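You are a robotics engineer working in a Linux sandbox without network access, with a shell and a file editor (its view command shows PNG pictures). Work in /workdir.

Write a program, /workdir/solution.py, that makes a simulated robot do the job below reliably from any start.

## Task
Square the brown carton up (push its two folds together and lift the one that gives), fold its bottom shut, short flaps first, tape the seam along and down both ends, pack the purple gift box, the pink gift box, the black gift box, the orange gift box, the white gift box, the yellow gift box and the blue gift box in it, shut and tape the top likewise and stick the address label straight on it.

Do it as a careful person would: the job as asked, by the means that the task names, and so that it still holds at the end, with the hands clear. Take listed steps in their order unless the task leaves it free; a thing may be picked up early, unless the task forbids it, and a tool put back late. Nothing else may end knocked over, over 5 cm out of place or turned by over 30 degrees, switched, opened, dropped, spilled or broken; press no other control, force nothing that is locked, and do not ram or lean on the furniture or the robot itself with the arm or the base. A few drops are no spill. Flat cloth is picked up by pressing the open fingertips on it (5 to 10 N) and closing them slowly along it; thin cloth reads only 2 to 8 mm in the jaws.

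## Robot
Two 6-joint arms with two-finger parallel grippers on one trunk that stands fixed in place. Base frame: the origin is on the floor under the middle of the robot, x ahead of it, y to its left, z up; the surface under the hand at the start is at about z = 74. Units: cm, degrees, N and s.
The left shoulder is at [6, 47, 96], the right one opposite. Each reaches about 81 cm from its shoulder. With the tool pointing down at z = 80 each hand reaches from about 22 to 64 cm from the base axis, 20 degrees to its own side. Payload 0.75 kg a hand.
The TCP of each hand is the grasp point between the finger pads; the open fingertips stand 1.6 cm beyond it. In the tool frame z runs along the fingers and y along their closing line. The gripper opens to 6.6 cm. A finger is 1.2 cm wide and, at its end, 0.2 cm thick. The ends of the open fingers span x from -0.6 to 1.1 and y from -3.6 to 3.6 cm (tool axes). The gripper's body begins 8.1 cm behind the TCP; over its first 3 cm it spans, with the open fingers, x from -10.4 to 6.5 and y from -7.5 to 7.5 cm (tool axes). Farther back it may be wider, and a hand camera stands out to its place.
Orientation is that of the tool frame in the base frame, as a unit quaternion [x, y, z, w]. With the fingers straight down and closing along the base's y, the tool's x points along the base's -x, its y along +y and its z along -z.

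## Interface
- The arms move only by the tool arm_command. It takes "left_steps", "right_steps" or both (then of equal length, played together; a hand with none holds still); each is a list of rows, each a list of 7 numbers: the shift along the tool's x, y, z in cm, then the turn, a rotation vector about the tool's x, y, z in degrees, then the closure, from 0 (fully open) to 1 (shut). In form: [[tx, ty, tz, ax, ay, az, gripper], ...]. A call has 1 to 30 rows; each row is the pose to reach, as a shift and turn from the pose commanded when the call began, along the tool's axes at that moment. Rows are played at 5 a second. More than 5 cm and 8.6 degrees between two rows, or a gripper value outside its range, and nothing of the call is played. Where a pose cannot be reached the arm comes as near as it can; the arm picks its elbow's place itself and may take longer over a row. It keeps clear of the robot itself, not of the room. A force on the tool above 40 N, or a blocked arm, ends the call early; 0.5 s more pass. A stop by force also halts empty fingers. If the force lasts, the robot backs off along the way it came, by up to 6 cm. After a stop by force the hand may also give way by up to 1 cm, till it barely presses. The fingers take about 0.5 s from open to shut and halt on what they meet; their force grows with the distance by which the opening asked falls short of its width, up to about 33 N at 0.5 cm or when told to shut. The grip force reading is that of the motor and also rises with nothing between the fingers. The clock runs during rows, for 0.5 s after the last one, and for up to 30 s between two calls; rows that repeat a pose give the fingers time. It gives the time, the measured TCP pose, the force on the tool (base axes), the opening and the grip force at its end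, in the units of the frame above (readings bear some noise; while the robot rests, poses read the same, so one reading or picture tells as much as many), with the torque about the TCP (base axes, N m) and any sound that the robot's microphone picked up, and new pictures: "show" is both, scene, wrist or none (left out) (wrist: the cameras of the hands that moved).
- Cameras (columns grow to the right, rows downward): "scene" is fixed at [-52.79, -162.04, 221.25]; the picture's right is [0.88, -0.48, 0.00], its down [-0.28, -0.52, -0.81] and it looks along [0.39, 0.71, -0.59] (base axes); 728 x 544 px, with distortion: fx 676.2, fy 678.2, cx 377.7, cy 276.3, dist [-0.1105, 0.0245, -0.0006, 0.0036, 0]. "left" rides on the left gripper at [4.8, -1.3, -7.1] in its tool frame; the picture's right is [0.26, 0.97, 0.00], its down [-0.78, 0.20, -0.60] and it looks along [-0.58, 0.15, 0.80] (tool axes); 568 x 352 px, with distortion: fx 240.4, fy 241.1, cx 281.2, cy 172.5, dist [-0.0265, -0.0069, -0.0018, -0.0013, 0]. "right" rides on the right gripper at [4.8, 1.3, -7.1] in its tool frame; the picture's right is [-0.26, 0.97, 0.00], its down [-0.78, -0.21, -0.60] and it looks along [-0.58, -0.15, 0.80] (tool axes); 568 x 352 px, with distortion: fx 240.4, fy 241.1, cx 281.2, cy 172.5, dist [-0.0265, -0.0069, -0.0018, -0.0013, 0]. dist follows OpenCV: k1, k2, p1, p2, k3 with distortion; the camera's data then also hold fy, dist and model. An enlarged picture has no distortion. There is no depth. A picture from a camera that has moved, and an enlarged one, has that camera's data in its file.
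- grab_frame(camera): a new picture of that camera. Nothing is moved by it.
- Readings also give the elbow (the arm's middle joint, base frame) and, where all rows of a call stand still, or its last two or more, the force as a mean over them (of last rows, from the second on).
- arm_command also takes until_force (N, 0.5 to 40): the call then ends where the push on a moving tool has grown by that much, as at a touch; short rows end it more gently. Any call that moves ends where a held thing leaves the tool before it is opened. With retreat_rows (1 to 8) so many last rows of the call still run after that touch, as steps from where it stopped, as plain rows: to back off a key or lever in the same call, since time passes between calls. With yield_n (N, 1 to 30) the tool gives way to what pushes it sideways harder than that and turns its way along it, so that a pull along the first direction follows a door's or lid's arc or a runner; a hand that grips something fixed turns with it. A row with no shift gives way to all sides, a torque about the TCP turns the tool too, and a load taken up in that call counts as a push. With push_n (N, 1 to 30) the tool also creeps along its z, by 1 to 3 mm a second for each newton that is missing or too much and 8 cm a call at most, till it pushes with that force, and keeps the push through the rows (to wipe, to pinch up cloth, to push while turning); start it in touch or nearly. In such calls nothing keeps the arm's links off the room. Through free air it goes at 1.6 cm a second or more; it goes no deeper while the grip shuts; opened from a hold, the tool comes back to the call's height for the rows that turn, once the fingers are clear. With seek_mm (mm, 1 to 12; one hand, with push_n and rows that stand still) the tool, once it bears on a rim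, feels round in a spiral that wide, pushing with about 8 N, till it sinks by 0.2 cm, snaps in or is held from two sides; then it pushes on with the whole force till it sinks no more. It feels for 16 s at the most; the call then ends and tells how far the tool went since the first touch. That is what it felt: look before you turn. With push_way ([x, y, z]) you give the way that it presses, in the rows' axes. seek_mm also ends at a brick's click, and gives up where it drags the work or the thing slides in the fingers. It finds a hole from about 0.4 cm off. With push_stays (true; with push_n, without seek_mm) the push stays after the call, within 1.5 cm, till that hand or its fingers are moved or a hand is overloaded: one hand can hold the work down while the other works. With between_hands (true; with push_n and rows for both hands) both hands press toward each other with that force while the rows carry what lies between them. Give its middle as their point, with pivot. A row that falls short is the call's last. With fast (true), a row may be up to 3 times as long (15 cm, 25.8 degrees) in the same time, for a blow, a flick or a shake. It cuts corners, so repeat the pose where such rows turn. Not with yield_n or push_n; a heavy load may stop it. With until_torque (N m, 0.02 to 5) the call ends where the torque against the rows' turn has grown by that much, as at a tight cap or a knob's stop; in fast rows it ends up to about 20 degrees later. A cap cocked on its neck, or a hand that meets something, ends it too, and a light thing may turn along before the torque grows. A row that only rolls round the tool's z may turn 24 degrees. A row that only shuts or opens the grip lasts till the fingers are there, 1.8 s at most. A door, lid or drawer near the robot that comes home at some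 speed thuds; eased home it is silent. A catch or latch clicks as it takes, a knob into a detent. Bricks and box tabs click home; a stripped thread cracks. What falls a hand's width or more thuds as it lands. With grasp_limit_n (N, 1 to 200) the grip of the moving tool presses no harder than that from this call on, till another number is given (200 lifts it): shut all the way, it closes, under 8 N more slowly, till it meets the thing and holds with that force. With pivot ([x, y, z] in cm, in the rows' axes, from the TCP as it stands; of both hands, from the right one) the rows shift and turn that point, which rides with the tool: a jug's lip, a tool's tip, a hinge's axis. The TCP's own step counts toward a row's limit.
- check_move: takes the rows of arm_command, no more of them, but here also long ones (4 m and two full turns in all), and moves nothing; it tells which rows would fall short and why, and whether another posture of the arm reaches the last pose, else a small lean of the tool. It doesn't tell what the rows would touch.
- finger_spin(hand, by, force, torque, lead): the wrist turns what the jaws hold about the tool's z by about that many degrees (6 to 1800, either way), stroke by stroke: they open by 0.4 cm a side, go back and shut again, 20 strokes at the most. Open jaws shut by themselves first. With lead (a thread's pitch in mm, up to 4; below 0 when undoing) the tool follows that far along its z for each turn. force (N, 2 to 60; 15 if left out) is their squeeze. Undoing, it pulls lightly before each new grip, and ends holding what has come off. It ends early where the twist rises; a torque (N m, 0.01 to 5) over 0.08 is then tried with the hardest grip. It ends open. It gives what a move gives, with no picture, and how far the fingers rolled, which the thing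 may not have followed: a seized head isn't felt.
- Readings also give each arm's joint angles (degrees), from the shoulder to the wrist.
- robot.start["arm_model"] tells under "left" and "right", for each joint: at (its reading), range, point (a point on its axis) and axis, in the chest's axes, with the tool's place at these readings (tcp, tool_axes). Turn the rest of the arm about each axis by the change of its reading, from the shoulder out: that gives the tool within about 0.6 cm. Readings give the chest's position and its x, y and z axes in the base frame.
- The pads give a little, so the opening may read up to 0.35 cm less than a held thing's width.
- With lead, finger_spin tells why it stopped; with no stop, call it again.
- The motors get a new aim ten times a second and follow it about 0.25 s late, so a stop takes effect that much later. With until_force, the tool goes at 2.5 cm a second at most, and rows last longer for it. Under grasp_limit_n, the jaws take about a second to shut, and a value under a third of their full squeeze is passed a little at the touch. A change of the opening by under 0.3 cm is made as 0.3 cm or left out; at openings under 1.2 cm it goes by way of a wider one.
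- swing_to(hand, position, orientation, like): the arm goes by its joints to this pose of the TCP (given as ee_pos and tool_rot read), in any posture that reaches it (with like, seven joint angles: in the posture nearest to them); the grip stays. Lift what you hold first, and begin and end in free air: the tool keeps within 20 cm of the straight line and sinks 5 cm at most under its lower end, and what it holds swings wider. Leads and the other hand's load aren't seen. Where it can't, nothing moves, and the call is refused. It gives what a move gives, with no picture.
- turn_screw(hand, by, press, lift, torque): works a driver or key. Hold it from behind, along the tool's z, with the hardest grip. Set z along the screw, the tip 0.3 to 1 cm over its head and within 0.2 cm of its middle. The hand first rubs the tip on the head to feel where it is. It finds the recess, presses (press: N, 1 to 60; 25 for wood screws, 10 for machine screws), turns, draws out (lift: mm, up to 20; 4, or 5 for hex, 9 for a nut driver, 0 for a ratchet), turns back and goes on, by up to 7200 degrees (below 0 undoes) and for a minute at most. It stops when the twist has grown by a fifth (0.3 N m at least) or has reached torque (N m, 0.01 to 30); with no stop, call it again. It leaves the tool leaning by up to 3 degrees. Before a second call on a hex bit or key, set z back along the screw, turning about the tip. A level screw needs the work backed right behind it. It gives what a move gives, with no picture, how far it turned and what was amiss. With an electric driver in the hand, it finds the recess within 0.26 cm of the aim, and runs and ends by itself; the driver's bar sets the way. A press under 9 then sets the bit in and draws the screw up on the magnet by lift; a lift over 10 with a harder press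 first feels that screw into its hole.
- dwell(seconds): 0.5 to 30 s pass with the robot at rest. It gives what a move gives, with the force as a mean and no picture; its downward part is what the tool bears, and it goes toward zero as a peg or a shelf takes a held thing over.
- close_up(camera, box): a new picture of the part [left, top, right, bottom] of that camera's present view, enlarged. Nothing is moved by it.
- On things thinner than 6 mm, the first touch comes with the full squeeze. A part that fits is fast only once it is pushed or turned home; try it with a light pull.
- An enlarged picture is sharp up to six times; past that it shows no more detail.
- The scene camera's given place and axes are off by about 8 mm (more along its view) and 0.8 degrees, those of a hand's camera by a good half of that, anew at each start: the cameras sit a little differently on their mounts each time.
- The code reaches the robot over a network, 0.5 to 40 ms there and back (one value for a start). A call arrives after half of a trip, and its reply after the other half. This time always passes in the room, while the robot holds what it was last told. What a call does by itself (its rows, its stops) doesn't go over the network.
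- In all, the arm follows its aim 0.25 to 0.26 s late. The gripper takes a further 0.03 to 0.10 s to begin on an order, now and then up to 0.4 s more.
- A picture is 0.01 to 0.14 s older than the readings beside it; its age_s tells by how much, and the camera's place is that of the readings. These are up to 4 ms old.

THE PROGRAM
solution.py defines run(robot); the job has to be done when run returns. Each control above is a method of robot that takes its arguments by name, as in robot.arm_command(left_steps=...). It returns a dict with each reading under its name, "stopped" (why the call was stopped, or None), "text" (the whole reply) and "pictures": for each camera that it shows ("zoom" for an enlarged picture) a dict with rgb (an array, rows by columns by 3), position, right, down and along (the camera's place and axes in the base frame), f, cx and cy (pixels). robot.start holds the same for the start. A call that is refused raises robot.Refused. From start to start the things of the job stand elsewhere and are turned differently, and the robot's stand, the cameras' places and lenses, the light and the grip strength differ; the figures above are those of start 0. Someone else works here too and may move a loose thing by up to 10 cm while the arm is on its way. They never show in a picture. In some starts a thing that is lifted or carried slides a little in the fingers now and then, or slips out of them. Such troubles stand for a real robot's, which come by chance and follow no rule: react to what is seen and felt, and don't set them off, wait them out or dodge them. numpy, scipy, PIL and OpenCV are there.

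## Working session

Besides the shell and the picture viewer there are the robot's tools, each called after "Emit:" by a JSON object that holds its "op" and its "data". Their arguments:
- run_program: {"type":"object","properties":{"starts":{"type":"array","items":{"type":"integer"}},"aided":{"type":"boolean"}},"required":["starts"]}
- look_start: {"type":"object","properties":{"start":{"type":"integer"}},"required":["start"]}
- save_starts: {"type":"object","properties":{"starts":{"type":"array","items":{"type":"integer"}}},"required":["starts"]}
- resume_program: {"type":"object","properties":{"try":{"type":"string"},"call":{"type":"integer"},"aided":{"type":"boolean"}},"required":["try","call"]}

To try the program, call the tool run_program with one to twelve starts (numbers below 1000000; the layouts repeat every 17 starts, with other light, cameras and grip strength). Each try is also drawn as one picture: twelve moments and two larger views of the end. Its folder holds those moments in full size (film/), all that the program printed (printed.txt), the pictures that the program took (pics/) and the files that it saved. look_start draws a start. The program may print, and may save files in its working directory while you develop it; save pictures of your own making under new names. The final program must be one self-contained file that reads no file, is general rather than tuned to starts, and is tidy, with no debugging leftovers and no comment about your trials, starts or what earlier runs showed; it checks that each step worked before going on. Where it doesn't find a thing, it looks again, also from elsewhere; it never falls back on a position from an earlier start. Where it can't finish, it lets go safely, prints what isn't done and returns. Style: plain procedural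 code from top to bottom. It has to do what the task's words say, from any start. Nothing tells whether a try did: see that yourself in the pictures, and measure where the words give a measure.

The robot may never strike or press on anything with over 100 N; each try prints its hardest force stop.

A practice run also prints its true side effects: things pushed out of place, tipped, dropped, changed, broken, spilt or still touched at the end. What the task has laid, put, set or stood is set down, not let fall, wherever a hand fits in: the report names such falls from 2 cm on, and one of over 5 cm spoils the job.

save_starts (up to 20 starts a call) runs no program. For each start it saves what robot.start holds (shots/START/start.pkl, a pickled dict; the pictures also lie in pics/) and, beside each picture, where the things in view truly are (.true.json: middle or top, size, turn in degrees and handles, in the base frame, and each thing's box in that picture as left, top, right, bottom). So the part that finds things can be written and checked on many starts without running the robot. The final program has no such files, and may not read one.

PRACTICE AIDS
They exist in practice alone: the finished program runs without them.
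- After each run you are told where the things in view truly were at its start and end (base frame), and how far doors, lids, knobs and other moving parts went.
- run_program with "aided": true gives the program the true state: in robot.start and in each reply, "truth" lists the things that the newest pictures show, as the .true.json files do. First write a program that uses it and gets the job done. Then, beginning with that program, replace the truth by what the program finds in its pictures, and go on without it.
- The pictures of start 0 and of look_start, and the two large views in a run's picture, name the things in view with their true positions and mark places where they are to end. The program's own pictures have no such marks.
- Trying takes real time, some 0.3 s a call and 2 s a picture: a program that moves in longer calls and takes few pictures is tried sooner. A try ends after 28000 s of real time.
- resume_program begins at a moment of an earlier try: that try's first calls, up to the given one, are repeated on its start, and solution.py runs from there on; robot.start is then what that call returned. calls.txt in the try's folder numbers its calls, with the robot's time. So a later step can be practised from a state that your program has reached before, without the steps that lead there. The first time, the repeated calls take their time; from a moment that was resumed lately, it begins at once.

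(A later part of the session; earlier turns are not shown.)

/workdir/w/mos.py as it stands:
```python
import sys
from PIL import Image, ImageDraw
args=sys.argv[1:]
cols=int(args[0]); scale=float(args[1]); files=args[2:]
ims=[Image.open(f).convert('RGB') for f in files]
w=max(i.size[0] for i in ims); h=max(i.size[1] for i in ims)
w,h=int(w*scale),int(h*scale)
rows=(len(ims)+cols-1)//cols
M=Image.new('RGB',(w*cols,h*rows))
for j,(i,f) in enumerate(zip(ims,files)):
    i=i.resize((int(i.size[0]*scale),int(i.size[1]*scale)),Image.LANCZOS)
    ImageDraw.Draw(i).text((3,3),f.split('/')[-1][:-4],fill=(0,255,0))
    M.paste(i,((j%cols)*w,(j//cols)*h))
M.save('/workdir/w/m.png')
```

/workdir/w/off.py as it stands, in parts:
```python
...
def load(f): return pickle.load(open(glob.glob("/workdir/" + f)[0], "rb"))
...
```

```bash
cd /workdir; cat src/pack.py src/label.py src/dev.py; cat mk.sh sum.sh w/all.py w/e57.py; cat w/dry.py
```

```text
# ---------------------------------------------------------------- packing

# Places in the carton, and the layer. They leave room for the right short flap to swing down.
BERTHS = ((-4.6, 3.2, 0), (-4.6, -3.2, 0), (2.0, 3.2, 0), (2.0, -3.2, 0), (-5.2, 3.2, 1), (-5.2, -3.2, 1), (0.4, 0.0, 1))
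FLOOR = 3 * BOARD - HALF[2]


def splay_ways(flap):
    """A shut hand bends a long flap outward from inside."""
    ways = []
    for slope, slant, flip in [(slope, slant, flip) for slope in (8, 14) for slant in (0, 0.2, 0.35) for flip in (1, -1)]:
        axes = tool_axes(lean(inward(flap), slope) + slant * inward("lefthand"), flip * inward("lefthand"))
        way = [put(TIP, place, axes) for place in on_flap(flap, np.linspace(22, -85, 12), 6.5, -3.0, -1)]
        ways.append([shifted(way[0], 5 * UP)] + way + [shifted(way[-1], 13 * UP)])
    return ways


def splay_long_flaps():
    """Bends both long flaps outward at once, to make room for the hands."""
    for hand in HANDS:
        fingers(hand, 1.0)
    left, right = set_out_both(dict(left=splay_ways("far"), right=splay_ways("near")), ("walls", "near", "far"), gap=0.8)
    move(left[1:-1], right[1:-1], cm=1.0)
    call("dwell", seconds=4)
    move(left[-1], right[-1])
    expect(near=-42, far=-42)
    inspect(near=(-70, 10), far=(-70, 10))


def ways_in(hand, B):
    """A gift box's ways from over the open carton to B. It leans toward the shoulder, and slides to the left at the last."""
    C = carton_now()
    axis, beside = np.cross(UP, SHOULDER[hand] - C[:3, 3]), B[:3, 3] + 1.5 * C[:3, 0]
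    places = [C[:3, 3] + 14.5 * UP, vec(*(0.6 * beside + 0.4 * C[:3, 3])[:2], C[2, 3] + 6), beside + 4.8 * UP, beside + UP, B[:3, 3] + UP]
    return [[pose(place + 0.05 * tilt * UP, turn(axis, tilt) @ B[:3, :3]) for place, tilt in zip(places, (last + more, last + more / 3, last + more / 5, last, last))]
            for last in (0, 4, 8, 12) for more in (10, 22)]


def berth_pose(name):
    x, y, layer = BERTHS[GIFTS.index(name)]
    return carton_now() @ pose((x, y, FLOOR + layer * GIFT[2]))


def packing_grip(name):
    """The hand and the slope that suit both the gift box's place and its berth best, after their merit."""
    hand = HANDS[int(PLACES[name][1] < -0.8)]
    fingers(hand, 0.2)
    stand_aside(other(hand), carton_now()[None, :3, 3])
    setting = lambda slope: rate(hand, setting_ways(hand, inv(gift_grip(slope, 0)), berth_pose(name), ways_in), reach=8, gap=0.8)[0]
    merits = [(min(rate(hand, grasp_ways(name, slope), [name], gap=0.8)[0], 0.5) + min(setting(slope), 0.3) - abs(slope) / 300, hand, slope) for slope in SLOPES[:5]]
    return max(merits)


def pack(name):
    for attempt in range(4):
        merit, hand, slope = packing_grip(name)
        if merit < 0:
            move_aside(name, [])
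            merit, hand, slope = packing_grip(name)
        place = PLACES[name]
        if set_gift(hand, take_gift(hand, name, slope), berth_pose(name), ways_in):
            ROOM[name] = [block(berth_pose(name), GIFT * (-0.5, -0.5, 0), GIFT * (0.5, 0.5, 1))]
            return
        print("LOST", name)
        note(name, place)
        find_again(hand, name, [look(hand)])
    raise Trouble("could not pack the %s" % title(name))


def pack_all():
    splay_long_flaps()
    for name in GIFTS:
        pack(name)
    for name in GIFTS:
        del ROOM[name]
    inspect()


# ---------------------------------------------------------------- the label

# Its frame: at the end that the feeder offers, with x along it.
LABEL, NIP, LABEL_Y = vec(11.4, 7.6), 1.5, 3.7


def label_solids(L, bends):
    """The label in thirds, each bent down from the one before."""
    solids = []
    for bend in bends:
        L = L @ pose((0, 0, 0), rot_y(bend))
        solids.append(block(L, (0, -LABEL[1] / 2, 0), (LABEL[0] / 3, LABEL[1] / 2, 0.02)))
        L = L @ pose((LABEL[0] / 3, 0, 0))
    return solids


def label_grip(pitch, slant, flip):
    return put(TIP, (NIP, 0, 0), tool_axes(rot_z(slant) @ lean(X, 90 - pitch), flip * UP))


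def peeling_way(G):
    L = flat_pose(*PLACES["feeder"]) @ pose((0, -8.3, 7.5), rot_z(90))
    back = shifted(L @ G, -4 * unit((L @ G)[:3, 2] * (1, 1, 0)))
    return [shifted(back, 5 * UP), back, L @ G, L @ pose((-6, 0, 1)) @ G, L @ pose((-10.5, 0, 4)) @ G, L @ pose((-9, 0, 12)) @ G]


def laying_way(G):
    """The label's far end lands first, and the fingers come down on an arc about it."""
    reach = LABEL[0] - NIP
    places = [vec(LABEL[0] / 2 - NIP - reach * np.cos(angle), LABEL_Y, TOP + reach * np.sin(angle)) for angle in np.radians((42, 32, 24, 16, 9, 5))]
    return [carton_now() @ pose(place) @ G for place in [places[0] + 3 * UP] + places]


def held_label(style):
    """The left tool's pose on the label as the cameras show it, or None if the hand holds none."""
    L = at("left") @ inv(label_grip(0, *style[1:]))
    slid = lambda x: pose((x[0], x[1], 0), rot_z(x[2]))
    model = lambda x: label_solids(L @ slid(x), (x[3], x[4], x[4] / 2))
    middle, views = apply(L, (5.7, 0, -1)), []
    for bearing, tilt in ((0, 25), (-40, 35), (40, 45)):
        views += [peek("right", middle, bearing, tilt, distance=24), zoom(middle, 14)]
        fits = [fit_edges(views, model, (0, 0, yaw, 0, 12), (0.7, 0.7, 6, 4, 8), (16, 10, 6, 4, 3, 2)) for yaw in (0, -10, 10)]
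        numbers, _, share = max(fits, key=lambda fit: fit[2])
        print("label", numbers.round(1), round(share, 2))
        if share > 0.35:
            return inv(slid(numbers)) @ label_grip(*style)
    return None


def take_label():
    """Peels the label off the feeder and brings it over the carton. Gives the left tool's pose on it."""
    styles = [(pitch, slant, flip) for slant in (0, -20, 20, -35, 35) for pitch in (22, 30, 40) for flip in (1, -1)]
    for attempt in range(5):
        fingers("left", 0.6)
        stand_aside("right", carton_now()[None, :3, 3])
        fitting = [style for style in styles if rate("left", [laying_way(label_grip(*style))], SHELL)[0] > 0.3] or styles
        merit, number, _, q = rate("left", [peeling_way(label_grip(*style)) for style in fitting], ["feeder"], reach=8, gap=1.0)
        if merit < -0.3:
            break
        G = label_grip(*fitting[number])
        travel("left", q)
        if find_again("left", "feeder", [look("left"), zoom(vec(*PLACES["feeder"][:2], TABLE + 6), 14)]) > 2.0:
            continue
        move(left=peeling_way(G)[1])
        move(left=peeling_way(G)[2], cm=1.0)
        fingers("left", 1.0, 5, grasp_limit_n=200)
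        move(left=peeling_way(G)[3:], cm=1.2)
        STATE["left"]["held"] = np.array([(*apply(inv(G), (x, y, -0.55 * x)), 2.0) for x in (4, 9) for y in (-2.5, 2.5)])
        travel("left", choose("left", [laying_way(G)], SHELL)[1])
        G = held_label(fitting[number])
        STATE["left"]["held"] = np.zeros((0, 4))
        if G is not None:
            return G
    raise Trouble("could not peel the label off")


def dab(axes, x, y, depth=0.8):
    """The way of the shut right hand onto a place of the label."""
    return [carton_now() @ put(TIP, (x, LABEL_Y + y, TOP + z), axes) for z in (3, 1, -depth)]


def press_label(axes, places):
    for x, y in places:
        way = dab(axes, x, y)
        move(right=way[:2])
        move(right=way[2], cm=0.7, hold=2)
        move(right=way[0])


def label_lies():
    """Looks whether the label lies flat and straight on the carton's top."""
    views = inspect()
    C = carton_now() @ pose((0, LABEL_Y, TOP + 0.05), rot_z(180))
    model = lambda x: label_solids(C @ pose((x[0], x[1], 0), rot_z(x[2])) @ pose((-LABEL[0] / 2, 0, 0)), (0, 0, -x[3]))
    numbers, _, share = fit_edges(views + [peek("left", C[:3, 3], 40, 45, distance=22)], model, np.zeros(4), (1, 1, 5, 10), (12, 8, 5, 3, 2))
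    print("lies", numbers.round(1), round(share, 2))
    return share > 0.35 and abs(numbers[2]) < 10 and numbers[3] < 8


def stick_label():
    """Lays the label on the far half of the top, has the right hand keep it there while the left lets go, and presses it on."""
    G = take_label()
    glance("right")
    move(left=laying_way(G), cm=0.7)
    fingers("right", 1.0)
    options = [tool_axes(lean(unit(Y - 0.4 * X), slope), flip * X) for slope in (25, 35, 45) for flip in (1, -1)]
    ways = [[shifted(dab(axes, 3.8, 0)[0], 3 * UP)] + dab(axes, 3.8, 2.6) + dab(axes, 0, 0) for axes in options]
    axes = carton_now()[:3, :3].T @ set_out("right", ways, SHELL)[0][:3, :3]
    press_label(axes, [(3.8, 0)])
    move(right=dab(axes, 0, 0), cm=0.8)
    fingers("left", 0.85)
    move(left=[shifted(goal("left"), rise * UP - back * inward("lefthand")) for back, rise in ((3.5, 0.7), (12, 9))], cm=1.0)
    move(right=dab(axes, 0, 0)[0])
    for attempt in range(2):
        press_label(axes, [(x, y) for x in (-3.8, 0, 3.8) for y in (0, -2.6, 2.6)])
        move(right=shifted(goal("right"), 6 * UP))
        if label_lies():
            return
        set_out("right", [dab(axes, 0, 0)[:1]])
    raise Trouble("the label does not lie flat and straight")


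import pickle, os, glob, copy
from PIL import Image
np.set_printoptions(precision=2, suppress=True, linewidth=200)
DEV = dict(n=0, log=[])
_call = call

def call(name, **arguments):
    reply = _call(name, **arguments)
    DEV["n"] += 1
    if reply.get("stopped") and name != "arm_command": print(DEV["n"], name, "stopped", reply["stopped"])
    if reply.get("truth"): DEV["truth"] = reply["truth"]
    return reply

_move = move
def move(*a, **k):
    ok = _move(*a, **k)
    r = STATE["reply"]
    for h in HANDS:
        if k.get(h) is not None and ok:
            s = STATE[h]
            DEV["log"].append((h, s["q"], posture(h, s["aim"], s["q"])[0], posture(h, at(h), s["q"])[0], s["slack"], r[h + "_wrist_force"], r[h + "_ft_torque"], DEV["n"], s["load"]))
    return ok

def show(h, tag=""):
    r = STATE["reply"]; T = at(h); A = goal(h)
    print(DEV["n"], tag, h[0], "pos", T[:3, 3].round(1), "lag", lag(h).round(1), "rot", rotvec(T[:3, :3] @ A[:3, :3].T).round(1), "F", np.round(r[h + "_wrist_force"]), "w", r[h + "_grip_width"], "q", joints(h).round().astype(int))

def dproject(p, X):
    d = np.atleast_2d(X) - p["position"]
    z = d @ p["along"]
    x, y = d @ p["right"] / z, d @ p["down"] / z
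    return np.column_stack([p["cx"] + p["f"] * x, p["cy"] + p.get("fy", p["f"]) * y])

def snap(cam, name=None, box=None):
    r = call("grab_frame", camera=cam) if box is None else call("close_up", camera=cam, box=[int(b) for b in box])
    p = next(iter(r["pictures"].values()))
    name = "%s%03d" % (name or cam[0], DEV["n"])
    Image.fromarray(p["rgb"]).save(name + ".png")
    pickle.dump(p | {"truth": r.get("truth"), "tools": {h: at(h) for h in HANDS}, "q": {h: motor_angles(h) for h in HANDS}, "w": {h: opening(h) for h in HANDS}, "slack": {h: STATE[h]["slack"] for h in HANDS}}, open(name + ".pkl", "wb"))
    return p

def dzoom(X, radius=25):
    p = DEV.get("scene") or STATE["robot"].start["pictures"]["scene"]
    u, v = dproject(p, X)[0]
    r = radius * p["f"] / np.linalg.norm(X - p["position"])
    return snap("scene", "z", [max(0, u - r * 1.33), max(0, v - r), min(727, u + r * 1.33), min(543, v + r)])

def things():
    t = DEV.get("truth") or STATE["robot"].start["truth"]
    return t["things"] if isinstance(t, dict) else t

def truth(name):
    return next((x for x in things() if x["name"] == name), None)

def angles(X=None, radius=25):
    snap("scene") if X is None else dzoom(np.asarray(X, float), radius)
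    short = lambda s: "".join(w[0] for w in s.replace("brown carton", "").replace("bottom", "B").replace("top", "T").replace("flap", "").replace("wall", "W").replace("red tape", "").split()) or "C"
    print("   ", DEV["n"], "; ".join("%s %s" % (short(x["name"]), "%d" % x["now"] if "now" in x else (x.get("centre", x.get("top")), x.get("yaw"), x.get("tilt"))) for x in sorted(things(), key=lambda x: x["name"]) if "carton" in x["name"] or "tape" in x["name"]))

_view_of = view_of
def view_of(picture, hand=None):
    v = _view_of(picture, hand)
    name = "%s%03d" % (hand[0] if hand else "S" if "dist" in picture and np.any(picture["dist"]) else "z", DEV["n"])
    if "robot" in STATE and DEV.get("save", True):
        pickle.dump(picture | {"truth": DEV.get("truth"), "q": {h: motor_angles(h) for h in HANDS}, "w": {h: opening(h) for h in HANDS}, "cal": calib()}, open(name + ".pkl", "wb"))
        Image.fromarray(picture["rgb"]).save(name + ".png")
    v["file"] = name
    return v

def calib():
    return copy.deepcopy(dict(mount=MOUNT, shoulder=SHOULDER, offsets={h: STATE[h]["offsets"] for h in HANDS}, places=PLACES, room=ROOM, carton=CARTON, gun=GUN, held={h: STATE[h]["held"] for h in HANDS}))

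def versus():
    """Found places against the truth."""
    T = {t["name"]: t for t in things()}; out = []
    for n, p in PLACES.items():
        t = next((t for k, t in T.items() if "yaw" in t and "centre" in t and (k == "brown carton" if n == "carton" else n + " gift" in k if n in GIFTS else k.endswith(n))), None)
        if t: out.append("%s %.1f %.1f %.0f" % (n[:3], p[0] - t["centre"][0], p[1] - t["centre"][1], wrap(p[2] - t["yaw"], 90 if n in GIFTS else 360)))
    print("   vs truth:", "; ".join(out))

def checkpoint(**extra):
    keep = {k: v for k, v in STATE.items() if k != "robot"}
    keep["reply"] = {k: v for k, v in keep["reply"].items() if k != "pictures"}
    pickle.dump(dict(state=keep, n=DEV["n"], truth=DEV.get("truth"), scene=DEV.get("scene") or STATE["robot"].start["pictures"]["scene"], extra=extra, cal=calib()), open("ck%d.pkl" % DEV["n"], "wb"))
    print("CHECKPOINT", DEV["n"])

def resume(robot, run, n):
    c = pickle.load(open("/workdir/runs/%03d_start%s/ck%d.pkl" % (run, DEV.get("start") or os.getcwd().split("start")[-1], n), "rb"))
    if "state" in c: STATE.update(c["state"])
    else:
        STATE["reply"] = c["last"]
        for h in HANDS: STATE[h] = dict(q=c["q"][h], grip=c["grip"][h], load=None, slack=c["slack"][h], goal=c["goal"][h], aim=c["aim"][h])
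    STATE["robot"] = robot
    for h in HANDS: STATE[h].setdefault("busy", False)
    if "cal" in c:
        for d, k in ((MOUNT, "mount"), (SHOULDER, "shoulder"), (PLACES, "places"), (ROOM, "room"), (CARTON, "carton"), (GUN, "gun")): d.update(c["cal"].get(k, {}))
    DEV.update(n=c["n"], scene=c["scene"], truth=c.get("truth"))
    return c["extra"]

def run(robot):
    try:
        trial(robot)
    except (Trouble, robot.Refused) as e:
        import traceback; print("TROUBLE", DEV["n"], e, [f.name for f in traceback.extract_tb(e.__traceback__)][2:]); checkpoint(); snap("scene")
    pickle.dump(DEV["log"], open("log.pkl", "wb"))
    print(" " * 2500)

def state(tag=""):
    """The carton as believed, against the truth."""
    print(tag, "believed", CARTON["numbers"].round(1))
    angles(carton_now()[:3, 3], 28)

def start_or_resume(robot, run=None, n=None):
    if run: return resume(robot, run, n)
    begin(robot); mount_cameras(); furnish()
    STATE["scene"] = view_of(robot.start["pictures"]["scene"])
    survey(); GUN['home'] = PLACES['gun']; checkpoint()

if False:
    _roll = roll
    def roll(*places):
        for p in (places if DEV.get("slow") else [None]):
            _roll(*([p] if p else places)); C = inv(carton_now()); K0 = gun_in_tool(*GUN["seat"])
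            print("  ", DEV["n"], "cmd", np.round(p or places[-1], 1), "read", (apply(C @ at("right") @ K0, ROLLER) - TOP * UP).round(1), "w", opening("right"), "left lag", (C[:3, :3] @ lag("left")).round(1))

def gifts_truth(names=GIFTS):
    C = inv(carton_now()); out = []
    for n in names:
        t = truth(n + " gift box")
        if t: out.append("%s %s y%d t%d" % (n[:3], apply(C, t["centre"]).round(1), wrap(t["yaw"] - CARTON["numbers"][2], 90), t.get("tilt", 0)))
    t = truth("brown carton inside")
    print("   in C:", "; ".join(out), t and (apply(C, t["top"]).round(1), t["yaw"]))


STEPS = "lay_ready square stand_up crease_short_flaps fold_long_flaps tape_shut tip_over stand_up pack_all fold_top_flaps tape_shut stick_label".split()
def whole(robot, run=None, n=None, last=99):
    first = (start_or_resume(robot, run, n) or {}).get("step", 0)
    if not run: versus()
    for k, step in list(enumerate(STEPS))[first:last]:
        DEV["step"] = step
        globals()[step]()
        print("==", k, step, "t=%d" % STATE["reply"]["time_s"], end=" "); checkpoint(step=k + 1)
    print("ALL DONE")
#!/bin/bash
# usage: mk.sh files...   (dev build: final sources + dev helpers + the given files)
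cd /workdir; cat $(cat parts.txt) src/dev.py "$@" > /workdir/solution.py && python3 -m py_compile /workdir/solution.py && wc -l /workdir/solution.py
#!/bin/bash
# usage: sum.sh RUN [lines] [width]: the tail of each start's print-out
for d in /workdir/runs/$(printf %03d $1)_start*; do echo "--- $(basename $d)"; grep -v '^ *$' $d/printed.txt | sed 's/np.float64//g; s/  */ /g; s/CHECKPOINT /ck/' | tail -${2:-4} | cut -c1-${3:-200}; done

def trial(robot):
    whole(robot)

def trial(robot):
    resume(robot, 97, 57)
    expect(place=PLACES.pop("carton"), shear=88.0); del ROOM["carton"]
    F, ignore = flat_pose(*CARTON["numbers"][:3]), (*SHELL, "table")
    def tell():
        zoom(apply(F, (3, 0, 8)), 30); show("left"); show("right")
    fingers("left", 0.5); fingers("right", 0.0); along = 0
    left = set_out("left", [anvil_way(F, np.clip(along, -3, 3))], (*ignore, "right"), gap=1.0)
    right = set_out("right", [pusher_way(F, along, flip, 2, 100) for flip in (1, -1)], (*ignore, "left"), gap=1.0)
    move(left[1], right[1]); tell(); look("left"); move(shifted(left[2], 0.8 * UP), cm=0.7); tell(); move(left[2], shifted(right[2], -1.2 * UP), cm=0.7); tell()
    error = lag("right")[2] - 0.5; right = [shifted(T, error * UP) for T in right]
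    move(right=right[2], cm=0.5); move(right=right[3], cm=0.7); tell()
    for k in range(4, 27, 8): move(right=right[k:k + 8]); tell()
"""Dry run of solution.py against an ideal robot: dry.py 'code' start..."""
import sys, os, pickle, glob, time, copy, numpy as np
sys.path.insert(0, "/workdir"); os.makedirs("/tmp/dry", exist_ok=True); os.chdir("/tmp/dry")
import solution as S
class R:
    class Refused(Exception): pass
    def __getattr__(s, name):
        def f(**k):
            r = dict(S.STATE["reply"]); r["stopped"] = None; r["text"] = ""; return r
        return f
S.joints = lambda h: S.STATE[h]["q"]
S.opening = lambda h: 5.0 if S.STATE[h]["grip"] == 1 and S.STATE.get("gift") else 6.6 * (1 - S.STATE[h]["grip"])
S.angles = S.snap = S.dzoom = S.look = S.zoom = S.show = S.checkpoint = S.truth = lambda *a, **k: None
S.find_again = lambda *a, **k: 0.0
S.held_gift = lambda h, K: K
_take, _set = S.take_gift, S.set_gift
def take(*a, **k): S.STATE["gift"] = True; return _take(*a, **k)
def set_(*a, **k):
    r = _set(*a, **k); S.STATE["gift"] = False; return r
S.take_gift, S.set_gift = take, set_
_choose = S.choose
def choose(hand, ways, *a, **k):
    m, n, way, q = S.rate(hand, ways, *a, **k)
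    if m < S.DEV.get("tell", 0.5): print("   [%s %s merit %.2f #%s q %s]" % (sys._getframe(2).f_code.co_name, hand, m, n, None if q is None else q.round().astype(int)))
    if m < -0.3: raise S.Trouble("the %s hand cannot get there" % hand)
    return way, q
S.choose = choose
if os.path.exists("/workdir/w/dry_patch.py"): exec(open("/workdir/w/dry_patch.py").read(), S.__dict__)
def layout(s):
    c = pickle.load(open("/workdir/w/lay/%d.pkl" % s, "rb"))
    S.STATE.clear(); S.STATE["robot"] = R(); st = pickle.load(open("/workdir/shots/%d/start.pkl" % s, "rb")); S.STATE["reply"] = st
    for h in S.HANDS:
        q = np.delete(st[h + "_joint angles"], 2); T = S.arm_frames(h, q)[2]
        S.STATE[h] = dict(offsets=np.zeros(6), grip=0.0, busy=False, load=None, held=np.zeros((0, 4)), slack=np.zeros(6), q=q, goal=T, aim=T)
    S.CARTON.update(lying=True, bottom=False, numbers=np.zeros(8)); S.ROOM.clear(); S.PLACES.clear(); S.mount_cameras(); S.furnish(); S.STATE["edge"] = c["edge"]; S.DEV["n"] = 0
    S.STATE["scene"] = S.view_of.__globals__["_view_of"](st["pictures"]["scene"])
    for n, p in c["places"].items(): S.note(n, p)
def from_ck(run, n):
    c = pickle.load(open(glob.glob("/workdir/runs/%03d_*/ck%d.pkl" % (run, n))[0], "rb")); S.DEV["start"] = str(s)
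    S.ROOM.clear(); S.PLACES.clear(); S.resume(R(), run, n); S.furnish(); S.expect() if "near" in S.ROOM else None
S.from_ck = from_ck
starts = [int(a) for a in sys.argv[2:]] or sorted(int(f.split("/")[-1][:-4]) for f in glob.glob("/workdir/w/lay/*.pkl"))
for s in starts:
    layout(s); t = time.process_time(); print("start", s, end=" ")
    try: exec(sys.argv[1], S.__dict__); print("ok", S.DEV["n"], "calls %.0fs" % (time.process_time() - t))
    except S.Trouble as e:
        import traceback; print("TROUBLE", e, [f.name for f in traceback.extract_tb(e.__traceback__)][2:])
```

```bash
cd /workdir; cat w/dry_patch.py; ./mk.sh; cp solution.py /tmp/sol_dry.py; (OMP_NUM_THREADS=1 python3 w/dry.py 'DEV["tell"]=0.0; everything()' 0 1 2 3 4 5 6 7 > /tmp/dry_a.txt 2>&1 &) ; sleep 3; (OMP_NUM_THREADS=1 python3 w/dry.py 'DEV["tell"]=0.0; everything()' 8 9 10 11 12 13 14 15 16 > /tmp/dry_b.txt 2>&1 &); cat src/shapes.py; cat runs/099_start11/printed.txt | grep -v '^ *$' | cut -c1-200
```

```text
def fit_carton(views, reach, unsure): return CARTON["numbers"], 1.0
_both = set_out_both
def set_out_both(ways, ignore=(), reach=12.0, gap=1.5):
    try: out = _both(ways, ignore, reach, gap)
    except Trouble:
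        print([[round(rate(h, [w], (*ignore, other(h)), reach, gap)[0], 1) for w in ways[h]] for h in HANDS]); raise
    if DEV.get("tell", 0.5) > 0.9: print("   pair", [(next(i for i, w in enumerate(ways[h]) if w is o), round(rate(h, [o], (*ignore, other(h)), reach, gap)[0], 1)) for h, o in zip(HANDS, out)])
    return out
_aside = move_aside
def move_aside(name, busy): _aside(name, busy); print("(%s->%s)" % (name, PLACES[name][:2]), end=" ")
def lag(hand, point=None): return vec(0, 0, 0.4)
_route = route
def why(hand, q, ignore=()):
    names = [n for n, s in ROOM.items() if n not in ignore for _ in s] + ["arm"]
    g = gauge(hand, ignore)(q)
    return [(names[i], round(float(g[i]), 1)) for i in np.argsort(g)[:3]]
def route(hand, first, last):
    try: return _route(hand, first, last)
    except Trouble:
        print("\n  route", hand, first.round(), why(hand, first), last.round(), why(hand, last), "other", joints(other(hand)).round()); raise
def trace(hand, way, ignore=(), every=2):
    for q, m in arm_postures(hand, way[0]):
        print(" posture")
        for k, T in enumerate(way):
            q, m = posture(hand, T, q)
            if k % every == 0 or k == len(way) - 1: print("  ", k, q.round().astype(int), round(m), why(hand, q, ignore)[:2])
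_sq = squaring_place
def squaring_place():
    p = _sq()
    if far_off(p): print("[slide %s->%s]" % (PLACES["carton"].round(), p.round()), end=" ")
    return p
def held_gun(droops): carry_gun(vec(DEV.get("droop", 145), 1, 1.2, 0, 0)); return True
_open = opening
def opening(h): return 2.2 if h == "right" and STATE[h]["grip"] == 1 and sys._getframe(1).f_code.co_name == "take_gun" else _open(h)
import sys
def is_taped(): return True
def roller_lag(): return vec(0, 0, 1.7)
def glance(h): pass
_insp = inspect
def inspect(*a, **k):
    import io, contextlib
    with contextlib.redirect_stdout(io.StringIO()): return _insp(*a, **k)
def upright():
    PLACES.pop("carton"); ROOM.pop("carton"); CARTON.update(lying=False, bottom=True); expect(place=workplace())
    for h in HANDS: STATE[h]["q"] = q = vec(10, -25, 105, 0, 95, 0); STATE[h]["goal"] = STATE[h]["aim"] = arm_frames(h, q)[2]
def brief(hand, way, ignore=()):
    out = []
    for postures, margin in follow(hand, way):
        if margin < -20: continue
        k = int(np.argmin([why(hand, q, ignore)[0][1] for q in postures]))
        out.append((round(margin), why(hand, postures[k], ignore)[0], "%d/%d" % (k, len(postures))))
    return max(out, default=None, key=lambda o: min(o[0] / 12, o[1][1] / 0.8))
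state = lambda *a: None

def held_label(style): peek("right", at("left")[:3, 3], 0, 25, distance=24); print("[label %s]" % (style,), end=" "); return label_grip(*style)
def label_lies(): return True
def everything(first=0):
    GUN["home"] = PLACES["gun"]
    for step in STEPS[first:]: globals()[step]()
2247 /workdir/solution.py


# ---------------------------------------------------------------- the things

GIFT = vec(5.0, 5.0, 3.8)
ROLLER, ROLL, HANDLE = vec(14.15, -5.1, 0.0), vec(3.67, 0.92, 0.0), vec(-8.9, -1.72, 0.0)


def gift_solids(x, y, yaw, z=TABLE):
    return [block(flat_pose(x, y, yaw, z), GIFT * (-0.5, -0.5, 0), GIFT * (0.5, 0.5, 1))]


def flat_solids(x, y, yaw):
    """The flat carton about the middle of the long wall that it lies on: x toward its right fold."""
    T = flat_pose(x, y, yaw)
    return [block(T, (5.25, -13.65, 1.0), (29.1, 13.65, 1.37)),
            block(T @ pose((-12, 0, 0.55), rot_y(-2)), (-0.1, -13.3, -0.17), (16.75, 13.3, 0.17))]


def gun_solids(T):
    """The tape gun about its middle: x from the handle to the roller, z along the roll's axis, away from the side plate."""
    angles = np.radians(np.arange(16) // 4 * 90 + np.tile((10, 35, 55, 80), 4))
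    ring = np.column_stack([np.cos(angles), np.sin(angles)])
    handle = prism(T @ pose(HANDLE, np.roll(np.eye(3), 1, 0)), 0.7 * ring + np.sign(ring) * (0.45, 0.9), -6.35, 6.35)
    plate = prism(T, [(-3.8, -3.1), (9.6, -4.55), (9.6, -1.5), (3.7, 2.6), (-3.8, 2.25)], -2.9, -2.65)
    return [handle, drum(T, ROLL, 5.4, -2.4, 2.4), drum(T, ROLL, 3.78, 2.3, 2.42), drum(T, ROLLER, 1.2, -2.6, 2.6, 16), plate]


def lying_gun_solids(x, y, yaw):
    return gun_solids(flat_pose(x, y, yaw, TABLE + 2.9))


def feeder_solids(x, y, yaw):
    """The feeder, and the label that it offers toward its -y."""
    T = flat_pose(x, y, yaw)
    return [block(T, (-5.9, -5.0, 0), (5.9, 5.8, 7.3)), block(T, (-3.8, -8.3, 7.48), (3.8, 3.1, 7.5))]


def easel_solids(x, y, yaw):
    return [block(flat_pose(x, y, yaw) @ pose((0, 0, 0), rot_y(28.5)), (0, -21.1, 0), (0.3, 21.1, 30.3))]
63  l pos [31.  24.4 77.2] lag [-0.2  0.   0.1] rot [ 0.2  0.1 -0.3] F [0. 2. 1.] w 3.3 q [ 34  17 141  92  15  56]
63  r pos [ 47.2 -14.2  79. ] lag [-0.  -0.   0.1] rot [-0.  -0.   0.4] F [2. 1. 2.] w 6.57 q [34 45 74 14 59  5]
66  l pos [31.  24.5 75.8] lag [-0.2  0.1 -0.1] rot [ 0.1 -0.3 -0.4] F [-2.  0.  2.] w 3.3 q [ 34  21 141 105  15  42]
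66  r pos [ 47.2 -14.3  78.9] lag [ 0.  -0.1 -0.1] rot [-0.  -0.1  0.3] F [1. 1. 3.] w 6.57 q [34 45 74 14 59  5]
stopped: stopped in row 5 (left hand): the force on the tool passed its limit at 40 N (the readings are from after the stop); the commanded pose is now the measured one
70  l pos [31.  24.4 75.6] lag [ 0.1 -0.   0. ] rot [-0.1 -0.2  0. ] F [ 1. -0.  0.] w 3.3 q [ 33  21 141 107  16  39]
70  r pos [ 47.1 -14.2  76.3] lag [-0. -0. -0.] rot [-0.   0.1  0. ] F [-3. -1. -0.] w 6.57 q [34 48 74 14 57  5]
73  l pos [31.1 24.6 75.6] lag [ 0.1  0.2 -0. ] rot [-0.2  0.3  1.2] F [-3.  7.  7.] w 3.3 q [ 33  21 141 108  16  40]
73  r pos [ 47.2 -11.4  76.4] lag [ 2.3 -2.9 -0.2] rot [-1.6 -1.2 -0.4] F [ -1. -22.   4.] w 6.59 q [37 51 68 11 59 10]
75  l pos [31.1 24.7 75.5] lag [ 0.1  0.2 -0. ] rot [-0.2  0.5  1.7] F [-4.  8.  9.] w 3.3 q [ 33  21 141 108  16  41]
75  r pos [ 47.2 -10.3  85.7] lag [ 3.2 -3.7  0. ] rot [-2.9 -2.7 -1.6] F [  8. -22.   2.] w 6.61 q [37 43 65 14 68 12]
77  l pos [31.  24.7 75.6] lag [0.  0.2 0. ] rot [-0.1  0.4  1. ] F [-3.  7.  4.] w 3.3 q [ 33  21 141 107  16  41]
77  r pos [43.1 -1.9 92.6] lag [ 1.5 -1.3  0.6] rot [-0.4 -1.3 -0.9] F [ -1. -16.   7.] w 6.59 q [42 42 56 27 73 15]
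stopped: stopped in row 7 (right hand): the arm was blocked (hand on something outside); the commanded pose is now the measured one
80  l pos [31.  24.7 75.6] lag [0.  0.3 0. ] rot [-0.2  0.6  1.2] F [-1.  2.  3.] w 3.3 q [ 33  21 141 106  16  42]
80  r pos [46.3  1.3 95.9] lag [ 0. -0.  0.] rot [-0.  -0.1 -0.1] F [4. 2. 1.] w 6.57 q [41 47 45 34 71 17]
```

```bash
cd /workdir; cat src/vision.py
```

```text
# ---------------------------------------------------------------- pictures and solids

MOUNT = {}


def view_of(picture, hand=None):
    """A picture with its camera, and how far off the arms are in each part of it."""
    view = dict(rgb=picture["rgb"], tone=np.sqrt(cv2.GaussianBlur(picture["rgb"].astype(np.float32), (0, 0), 0.7)), hand=hand,
                given=pose(picture["position"], np.column_stack([picture["right"], picture["down"], picture["along"]])),
                focal=vec(picture["f"], picture.get("fy", picture["f"])), centre=vec(picture["cx"], picture["cy"]),
                dist=np.asarray(picture.get("dist", np.zeros(5)), float), motors=hand and motor_angles(hand))
    view["eye"] = eye_of(view)
    balls = np.vstack([arm_balls(side, joints(side)) for side in HANDS])
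    centres, grid = balls[:, :3] - view["eye"][:3, 3], np.indices(view["rgb"][::4, ::4].shape[:2])[::-1]
    ranges = np.linalg.norm(centres, axis=1)
    ahead = rays(view, grid.reshape(2, -1).T * 4 + 1.5) @ centres.T
    hit = (ahead > 0) & (ranges ** 2 - ahead ** 2 < balls[:, 3] ** 2) & (ranges > balls[:, 3] + 2.5)
    view["arms"] = np.where(hit, ahead, 999).min(1).reshape(grid.shape[1:])
    return view


def eye_of(view):
    """Where the camera of this view truly was, as far as is known."""
    hand = view["hand"]
    if hand is None:
        return MOUNT["scene"] @ view["given"]
    return arm_frames(hand, view["motors"] + STATE[hand]["offsets"])[2] @ MOUNT[hand]


def mount_cameras():
    MOUNT["scene"] = np.eye(4)
    for hand in HANDS:
        s = SIDE[hand]
        MOUNT[hand] = pose((4.8, -1.3 * s, -7.1), tool_axes((-0.576, 0.153 * s, 0.803), (-0.776, 0.205 * s, -0.596)))


def project(view, points):
    local = apply(inv(view["eye"]), np.atleast_2d(points))
    x, y = np.clip(local[:, :2] / np.maximum(local[:, 2:], 0.1), -1.7, 1.7).T
    k1, k2, p1, p2, k3 = view["dist"]
    r2 = x * x + y * y
    gain = 1 + r2 * (k1 + r2 * (k2 + r2 * k3))
    bent = np.column_stack([x * gain + 2 * p1 * x * y + p2 * (r2 + 2 * x * x), y * gain + p1 * (r2 + 2 * y * y) + 2 * p2 * x * y])
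    return bent * view["focal"] + view["centre"]


def rays(view, pixels):
    matrix = np.array([[view["focal"][0], 0, view["centre"][0]], [0, view["focal"][1], view["centre"][1]], [0, 0, 1]])
    flat = cv2.undistortPoints(np.asarray(pixels, float).reshape(-1, 1, 2), matrix, view["dist"])[:, 0]
    lines = np.column_stack([flat, np.ones(len(flat))]) @ view["eye"][:3, :3].T
    return lines / np.linalg.norm(lines, axis=1)[:, None]


def sight(view, points):
    """The pixels of these points, and which of them lie in the picture and clear of the arms."""
    pixels, offsets = project(view, points), np.atleast_2d(points) - view["eye"][:3, 3]
    size = vec(*view["rgb"].shape[1::-1])
    inside = (pixels > 3).all(1) & (pixels < size - 4).all(1) & (offsets @ view["eye"][:3, 2] > 1)
    pixels = pixels * inside[:, None]
    return pixels, inside & (np.linalg.norm(offsets, axis=1) < view["arms"][pixels[:, 1].astype(int) // 4, pixels[:, 0].astype(int) // 4])


def sample(image, pixels):
    grid = pixels.reshape(-1, pixels.shape[-2], 2).astype(np.float32)
    values = cv2.remap(image, grid[..., 0], grid[..., 1], cv2.INTER_LINEAR, borderMode=cv2.BORDER_REPLICATE)
    return values.reshape(pixels.shape[:-1] + image.shape[2:])


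def faces_of(solid):
    """Outward normals and offsets: the sides, then the lower and the upper face."""
    low, high = solid
    cap = np.cross(low[1] - low[0], low[2] - low[1])
    normals = np.vstack([np.cross(np.roll(low, -1, 0) - low, high - low), -cap, cap])
    normals /= np.linalg.norm(normals, axis=1)[:, None]
    return normals, (normals * np.vstack([low, low[0], high[0]])).sum(1)


def hidden(points, eye, solids, skin=0.06):
    """Which points lie behind these solids."""
    out = np.zeros(len(points), bool)
    for solid in solids:
        normals, offsets = faces_of(solid)
        start, rate = normals @ eye - offsets + skin, (points - eye) @ normals.T
        cross = -start / np.where(np.abs(rate) < 1e-9, 1e-9, rate)
        enter = np.where(rate < 0, cross, 0).max(1)
        out |= np.maximum(enter, 0) < np.where(rate >= 0, cross, 1).min(1).clip(max=1)
    return out


def edge_marks(solids, view, spacing, others=()):
    """Marks along the edges that show: the two corners (counted through all solids) that each lies between, and how far along."""
    eye, marks, first = view["eye"][:3, 3], [], 0
    for solid in solids:
        normals, offsets = faces_of(solid)
        seen, k = normals @ eye > offsets, solid.shape[1]
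        for i in range(k):
            j = (i + 1) % k
            for a, b, shows in ((i, j, seen[i] or seen[k]), (k + i, k + j, seen[i] or seen[k + 1]),
                                (j, k + j, seen[i] != seen[j] if k > 8 else seen[i] or seen[j])):
                if shows:
                    marks.append((first + a, first + b))
        first += 2 * k
    corners, pairs = corners_of(solids), np.array(marks)
    lengths = np.linalg.norm(project(view, corners[pairs[:, 0]]) - project(view, corners[pairs[:, 1]]), axis=1)
    counts = np.clip(np.round(lengths / spacing), lengths > spacing / 4, 40).astype(int)
    pairs, shares = np.repeat(pairs, counts, 0), np.concatenate([(np.arange(n) + 0.5) / max(n, 1) for n in counts])
    points = marked(corners, (pairs, shares))
    keep = ~hidden(points, eye, list(solids) + list(others))
    return pairs[keep], shares[keep]


def corners_of(solids):
    return np.concatenate([solid.reshape(-1, 3) for solid in solids])


def marked(corners, marks, further=0.0):
    pairs, shares = marks
    return corners[pairs[:, 0]] + (shares[:, None] + further) * (corners[pairs[:, 1]] - corners[pairs[:, 0]])


def edge_profiles(view, corners, marks, reach):
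    """For each mark its pixel, the edge's normal there, and the colour contrast at steps along that normal."""
    pixels = project(view, marked(corners, marks))
    along = project(view, marked(corners, marks, 0.01)) - pixels
    along /= np.maximum(np.linalg.norm(along, axis=1), 1e-9)[:, None]
    normals, steps = along[:, ::-1] * (1, -1), np.arange(-reach - 1, reach + 1.01, 0.5)
    lines = pixels[:, None] + normals[:, None] * steps[None, :, None]
    tones = sum(sample(view["tone"], lines + along[:, None] * k) for k in (-1.5, 0, 1.5)) / 3
    return pixels, normals, steps[1:-1], np.linalg.norm(tones[:, 2:] - tones[:, :-2], axis=2)


def match_edges(view, corners, marks, reach):
    """For each mark the nearest strong edge in the picture: a pixel on it, its normal and how much it counts."""
    pixels, normals, steps, contrast = edge_profiles(view, corners, marks, reach)
    peaks = (contrast[:, 1:-1] >= contrast[:, 2:]) & (contrast[:, 1:-1] >= contrast[:, :-2])
    merit = peaks * np.sqrt(contrast[:, 1:-1]) * np.exp(-0.7 * (steps[1:-1] / reach) ** 2)
    best, rows = merit.argmax(1) + 1, np.arange(len(pixels))
    before, peak, after = (contrast[rows, best + k] for k in (-1, 0, 1))
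    shift = steps[best] + np.clip(0.25 * (before - after) / np.minimum(before - 2 * peak + after, -1e-6), -0.5, 0.5)
    return pixels + normals * shift[:, None], normals, np.clip((peak - 0.12) / 0.4, 0, 1) * (merit.max(1) > 0)


def improve(misses, x, start, spread, trust, widths):
    """One robust step of least squares from x, with `start` and `spread` as what is known beforehand.
    Returns the new numbers, their standard errors and the misses that are left."""
    miss = misses(x)
    slopes = np.column_stack([(misses(x + 0.01 * step) - miss) / 0.01 for step in np.diag(spread)])
    change = np.zeros(len(x))
    for width in widths:
        weights = trust / (1 + ((miss + slopes @ change) / width) ** 2) ** 2 / 4
        stiffness = slopes.T @ (slopes * weights[:, None]) + np.eye(len(x))
        change = -np.linalg.solve(stiffness, slopes.T @ (weights * miss) + (x - start) / spread)
    return x + change * spread, np.sqrt(np.diag(np.linalg.inv(stiffness))) * spread, miss + slopes @ change


def fit_edges(views, model, start, spread, reaches=(8, 5, 3, 2), spacing=7, others=(), ties=list):
    """Moves the numbers of a model till its edges lie on those in the views. `model` gives the solids, and may move the
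    views' cameras; `ties` gives further misses. Returns the numbers, their standard errors and the share of the marks that found an edge."""
    x, spread = np.array(start, float), np.asarray(spread, float)
    eyes = [view["eye"] for view in views]
    for reach in reaches:
        solids, found = model(x), []
        corners = corners_of(solids)
        for view, eye in zip(views, eyes):
            placed = dict(view, eye=eye)
            marks = edge_marks(solids, placed, spacing, others)
            seen = sight(placed, marked(corners, marks))[1]
            if seen.any():
                marks = marks[0][seen], marks[1][seen]
                found.append((view, marks, *match_edges(placed, corners, marks, reach)))
        if not found:
            return x, spread, 0.0

        def misses(numbers):
            moved = corners_of(model(numbers))
            return np.concatenate([((project(view, marked(moved, marks)) - pixels) * normals).sum(1)
                                   for view, marks, pixels, normals, _ in found] + [ties()])

        trust = np.concatenate([item[4] for item in found] + [np.ones(len(ties()))])
        widths = np.geomspace(max(reach, 3 * np.median(np.abs(misses(x)))), max(0.7, reach / 5), 7)
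        x, errors, left = improve(misses, x, start, spread, trust, widths)
        model(x)
        eyes = [view["eye"] for view in views]
    return x, errors, np.mean((np.abs(left) < 1.2) & (trust > 0.3))


def edge_maps(tone, slack):
    """How strong an edge there is within `slack` pixels, from 0 to 255, for each of eight directions across it."""
    dx, dy = (cv2.Sobel(cv2.GaussianBlur(tone, (0, 0), 0.6), -1, *order) / 8 for order in ((1, 0), (0, 1)))
    xx, xy, yy = (np.einsum("ijk,ijk->ij", a, b) for a, b in ((dx, dx), (dx, dy), (dy, dy)))
    across = [np.sqrt(np.abs(xx * c * c + 2 * xy * c * s + yy * s * s))
              for c, s, _ in (heading(22.5 * k).tolist() for k in range(8))]
    clear = (np.maximum(across[k] - 1.5 * across[k - 4] - 0.03, 0) for k in range(8))
    kernel = cv2.getStructuringElement(cv2.MORPH_ELLIPSE, (2 * slack + 1,) * 2)
    return np.array([cv2.GaussianBlur(cv2.dilate((255 * c / (c + 0.15)).astype(np.uint8), kernel), (0, 0), 0.5 * slack + 0.3) for c in clear])


def sectors_of(along):
    return np.round(np.arctan2(along[:, 0], -along[:, 1]) / np.pi * 8).astype(int) % 8


def scale_at(view, point):
    """Pixels to a centimetre at this point."""
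    return view["focal"][0] / max(5.0, (point - view["eye"][:3, 3]) @ view["eye"][:3, 2])


def edge_scores(view, maps, solids, moves, spacing, others):
    """For each of these shifts of the solids, the summed strength of the picture's edges at theirs; and the number of marks."""
    corners = corners_of(solids)
    marks = edge_marks(solids, view, spacing, others)
    points = marked(corners, marks)
    sectors = sectors_of(project(view, marked(corners, marks, 0.01)) - project(view, points))
    pixels, seen = sight(view, (points + moves[:, None]).reshape(-1, 3))
    columns, rows = np.round(pixels).astype(int).T
    strengths = maps[np.tile(sectors, len(moves)), rows, columns] / 255
    return ((strengths - 0.2) * seen).reshape(len(moves), -1).sum(1), len(points)


def disc(reach, step):
    line = np.arange(-np.floor(reach / step), np.floor(reach / step) + 1) * step
    return np.array([(x, y, 0) for x in line for y in line if np.hypot(x, y) <= reach])


def search(views, model, guesses, reach, step=0.4, others=()):
    """Tries each guess at the model's numbers, shifted over the table within reach. Gives the best numbers and their score."""
    moves, shapes, sums, counts = disc(reach, step), [model(*guess) for guess in guesses], 0.0, 1.0
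    for view in views:
        pixels = step * scale_at(view, shapes[0][0][1, 0])
        maps = edge_maps(view["tone"], int(round(pixels / 2)))
        scores = [edge_scores(view, maps, solids, moves, max(5.0, 2 * pixels), others) for solids in shapes]
        sums, counts = sums + np.array([score for score, _ in scores]), counts + np.array([[count] for _, count in scores])
    k, m = np.unravel_index(np.argmax(sums / counts), sums.shape)
    return vec(*(guesses[k][:2] + moves[m, :2]), *guesses[k][2:]), (sums / counts)[k, m]


def varied(numbers, index, changes):
    return [numbers + change * np.eye(len(numbers))[index] for change in changes]


def nudge(numbers):
    """The pose of a shift and a rotation vector."""
    return pose(numbers[:3], from_rotvec(numbers[3:6]))


def flat_pose(x, y, yaw, z=TABLE):
    return pose((x, y, z), rot_z(yaw))
```

```bash
cd /workdir; ls runs/099_start11/*.png; python3 w/mos.py 2 0.7 runs/099_start11/z073.png runs/099_start11/z075.png runs/099_start11/z077.png runs/099_start11/z080.png; python3 - <<'E'
import pickle
for n in (73,75,77,80):
    p=pickle.load(open('/workdir/runs/099_start11/z%03d.pkl'%n,'rb'))
    t=p.get('truth')
    if t:
        t=t['things'] if isinstance(t,dict) else t
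        print(n,[(x['name'].replace('brown carton',''),x.get('now'),x.get('centre'),x.get('yaw'),x.get('tilt')) for x in t if 'carton' in x['name']])
E
```

```text
runs/099_start11/film.png
runs/099_start11/l064.png
runs/099_start11/z063.png
runs/099_start11/z066.png
runs/099_start11/z070.png
runs/099_start11/z073.png
runs/099_start11/z075.png
runs/099_start11/z077.png
runs/099_start11/z080.png
73 [('', None, [36.4, 11.6, 74.2], -67.0, 0), (' inside', None, None, -67.0, None), (' right bottom flap', -0.0, [36.1, -10.8, 74.5], None, None), (' left wall', 2.0, [35.1, 14.8, 74.9], None, None), (' right wall', 2.0, [44.4, -7.3, 74.5], None, None), (' back bottom flap', 0.0, [34.4, -7.7, 75.2], None, None), (' back wall', 178.0, [43.0, -4.1, 75.2], None, None)]
75 [('', None, [36.4, 11.6, 74.2], -67.0, 0), (' inside', None, None, -67.0, None), (' right bottom flap', -0.0, [36.1, -10.8, 74.5], None, None), (' left wall', 2.0, [35.1, 14.8, 74.9], None, None), (' right wall', 2.0, [44.4, -7.3, 74.5], None, None), (' back bottom flap', 0.0, [34.4, -7.7, 75.2], None, None), (' back wall', 178.0, [43.0, -4.1, 75.2], None, None)]
77 [('', None, [36.4, 11.6, 74.2], -67.0, 0), (' inside', None, None, -67.0, None), (' right bottom flap', -0.0, [36.1, -10.8, 74.5], None, None), (' left wall', 2.0, [35.1, 14.8, 74.9], None, None), (' right wall', 2.0, [44.4, -7.3, 74.5], None, None), (' back bottom flap', 0.0, [34.4, -7.7, 75.2], None, None), (' back wall', 178.0, [43.0, -4.1, 75.2], None, None)]
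80 [('', None, [36.4, 11.6, 74.2], -67.0, 0), (' inside', None, None, -67.0, None), (' right bottom flap', -0.0, [36.1, -10.8, 74.5], None, None), (' left wall', 2.0, [35.1, 14.8, 74.9], None, None), (' right wall', 2.0, [44.4, -7.3, 74.5], None, None), (' back bottom flap', 0.0, [34.4, -7.7, 75.2], None, None), (' back wall', 178.0, [43.0, -4.1, 75.2], None, None)]
```

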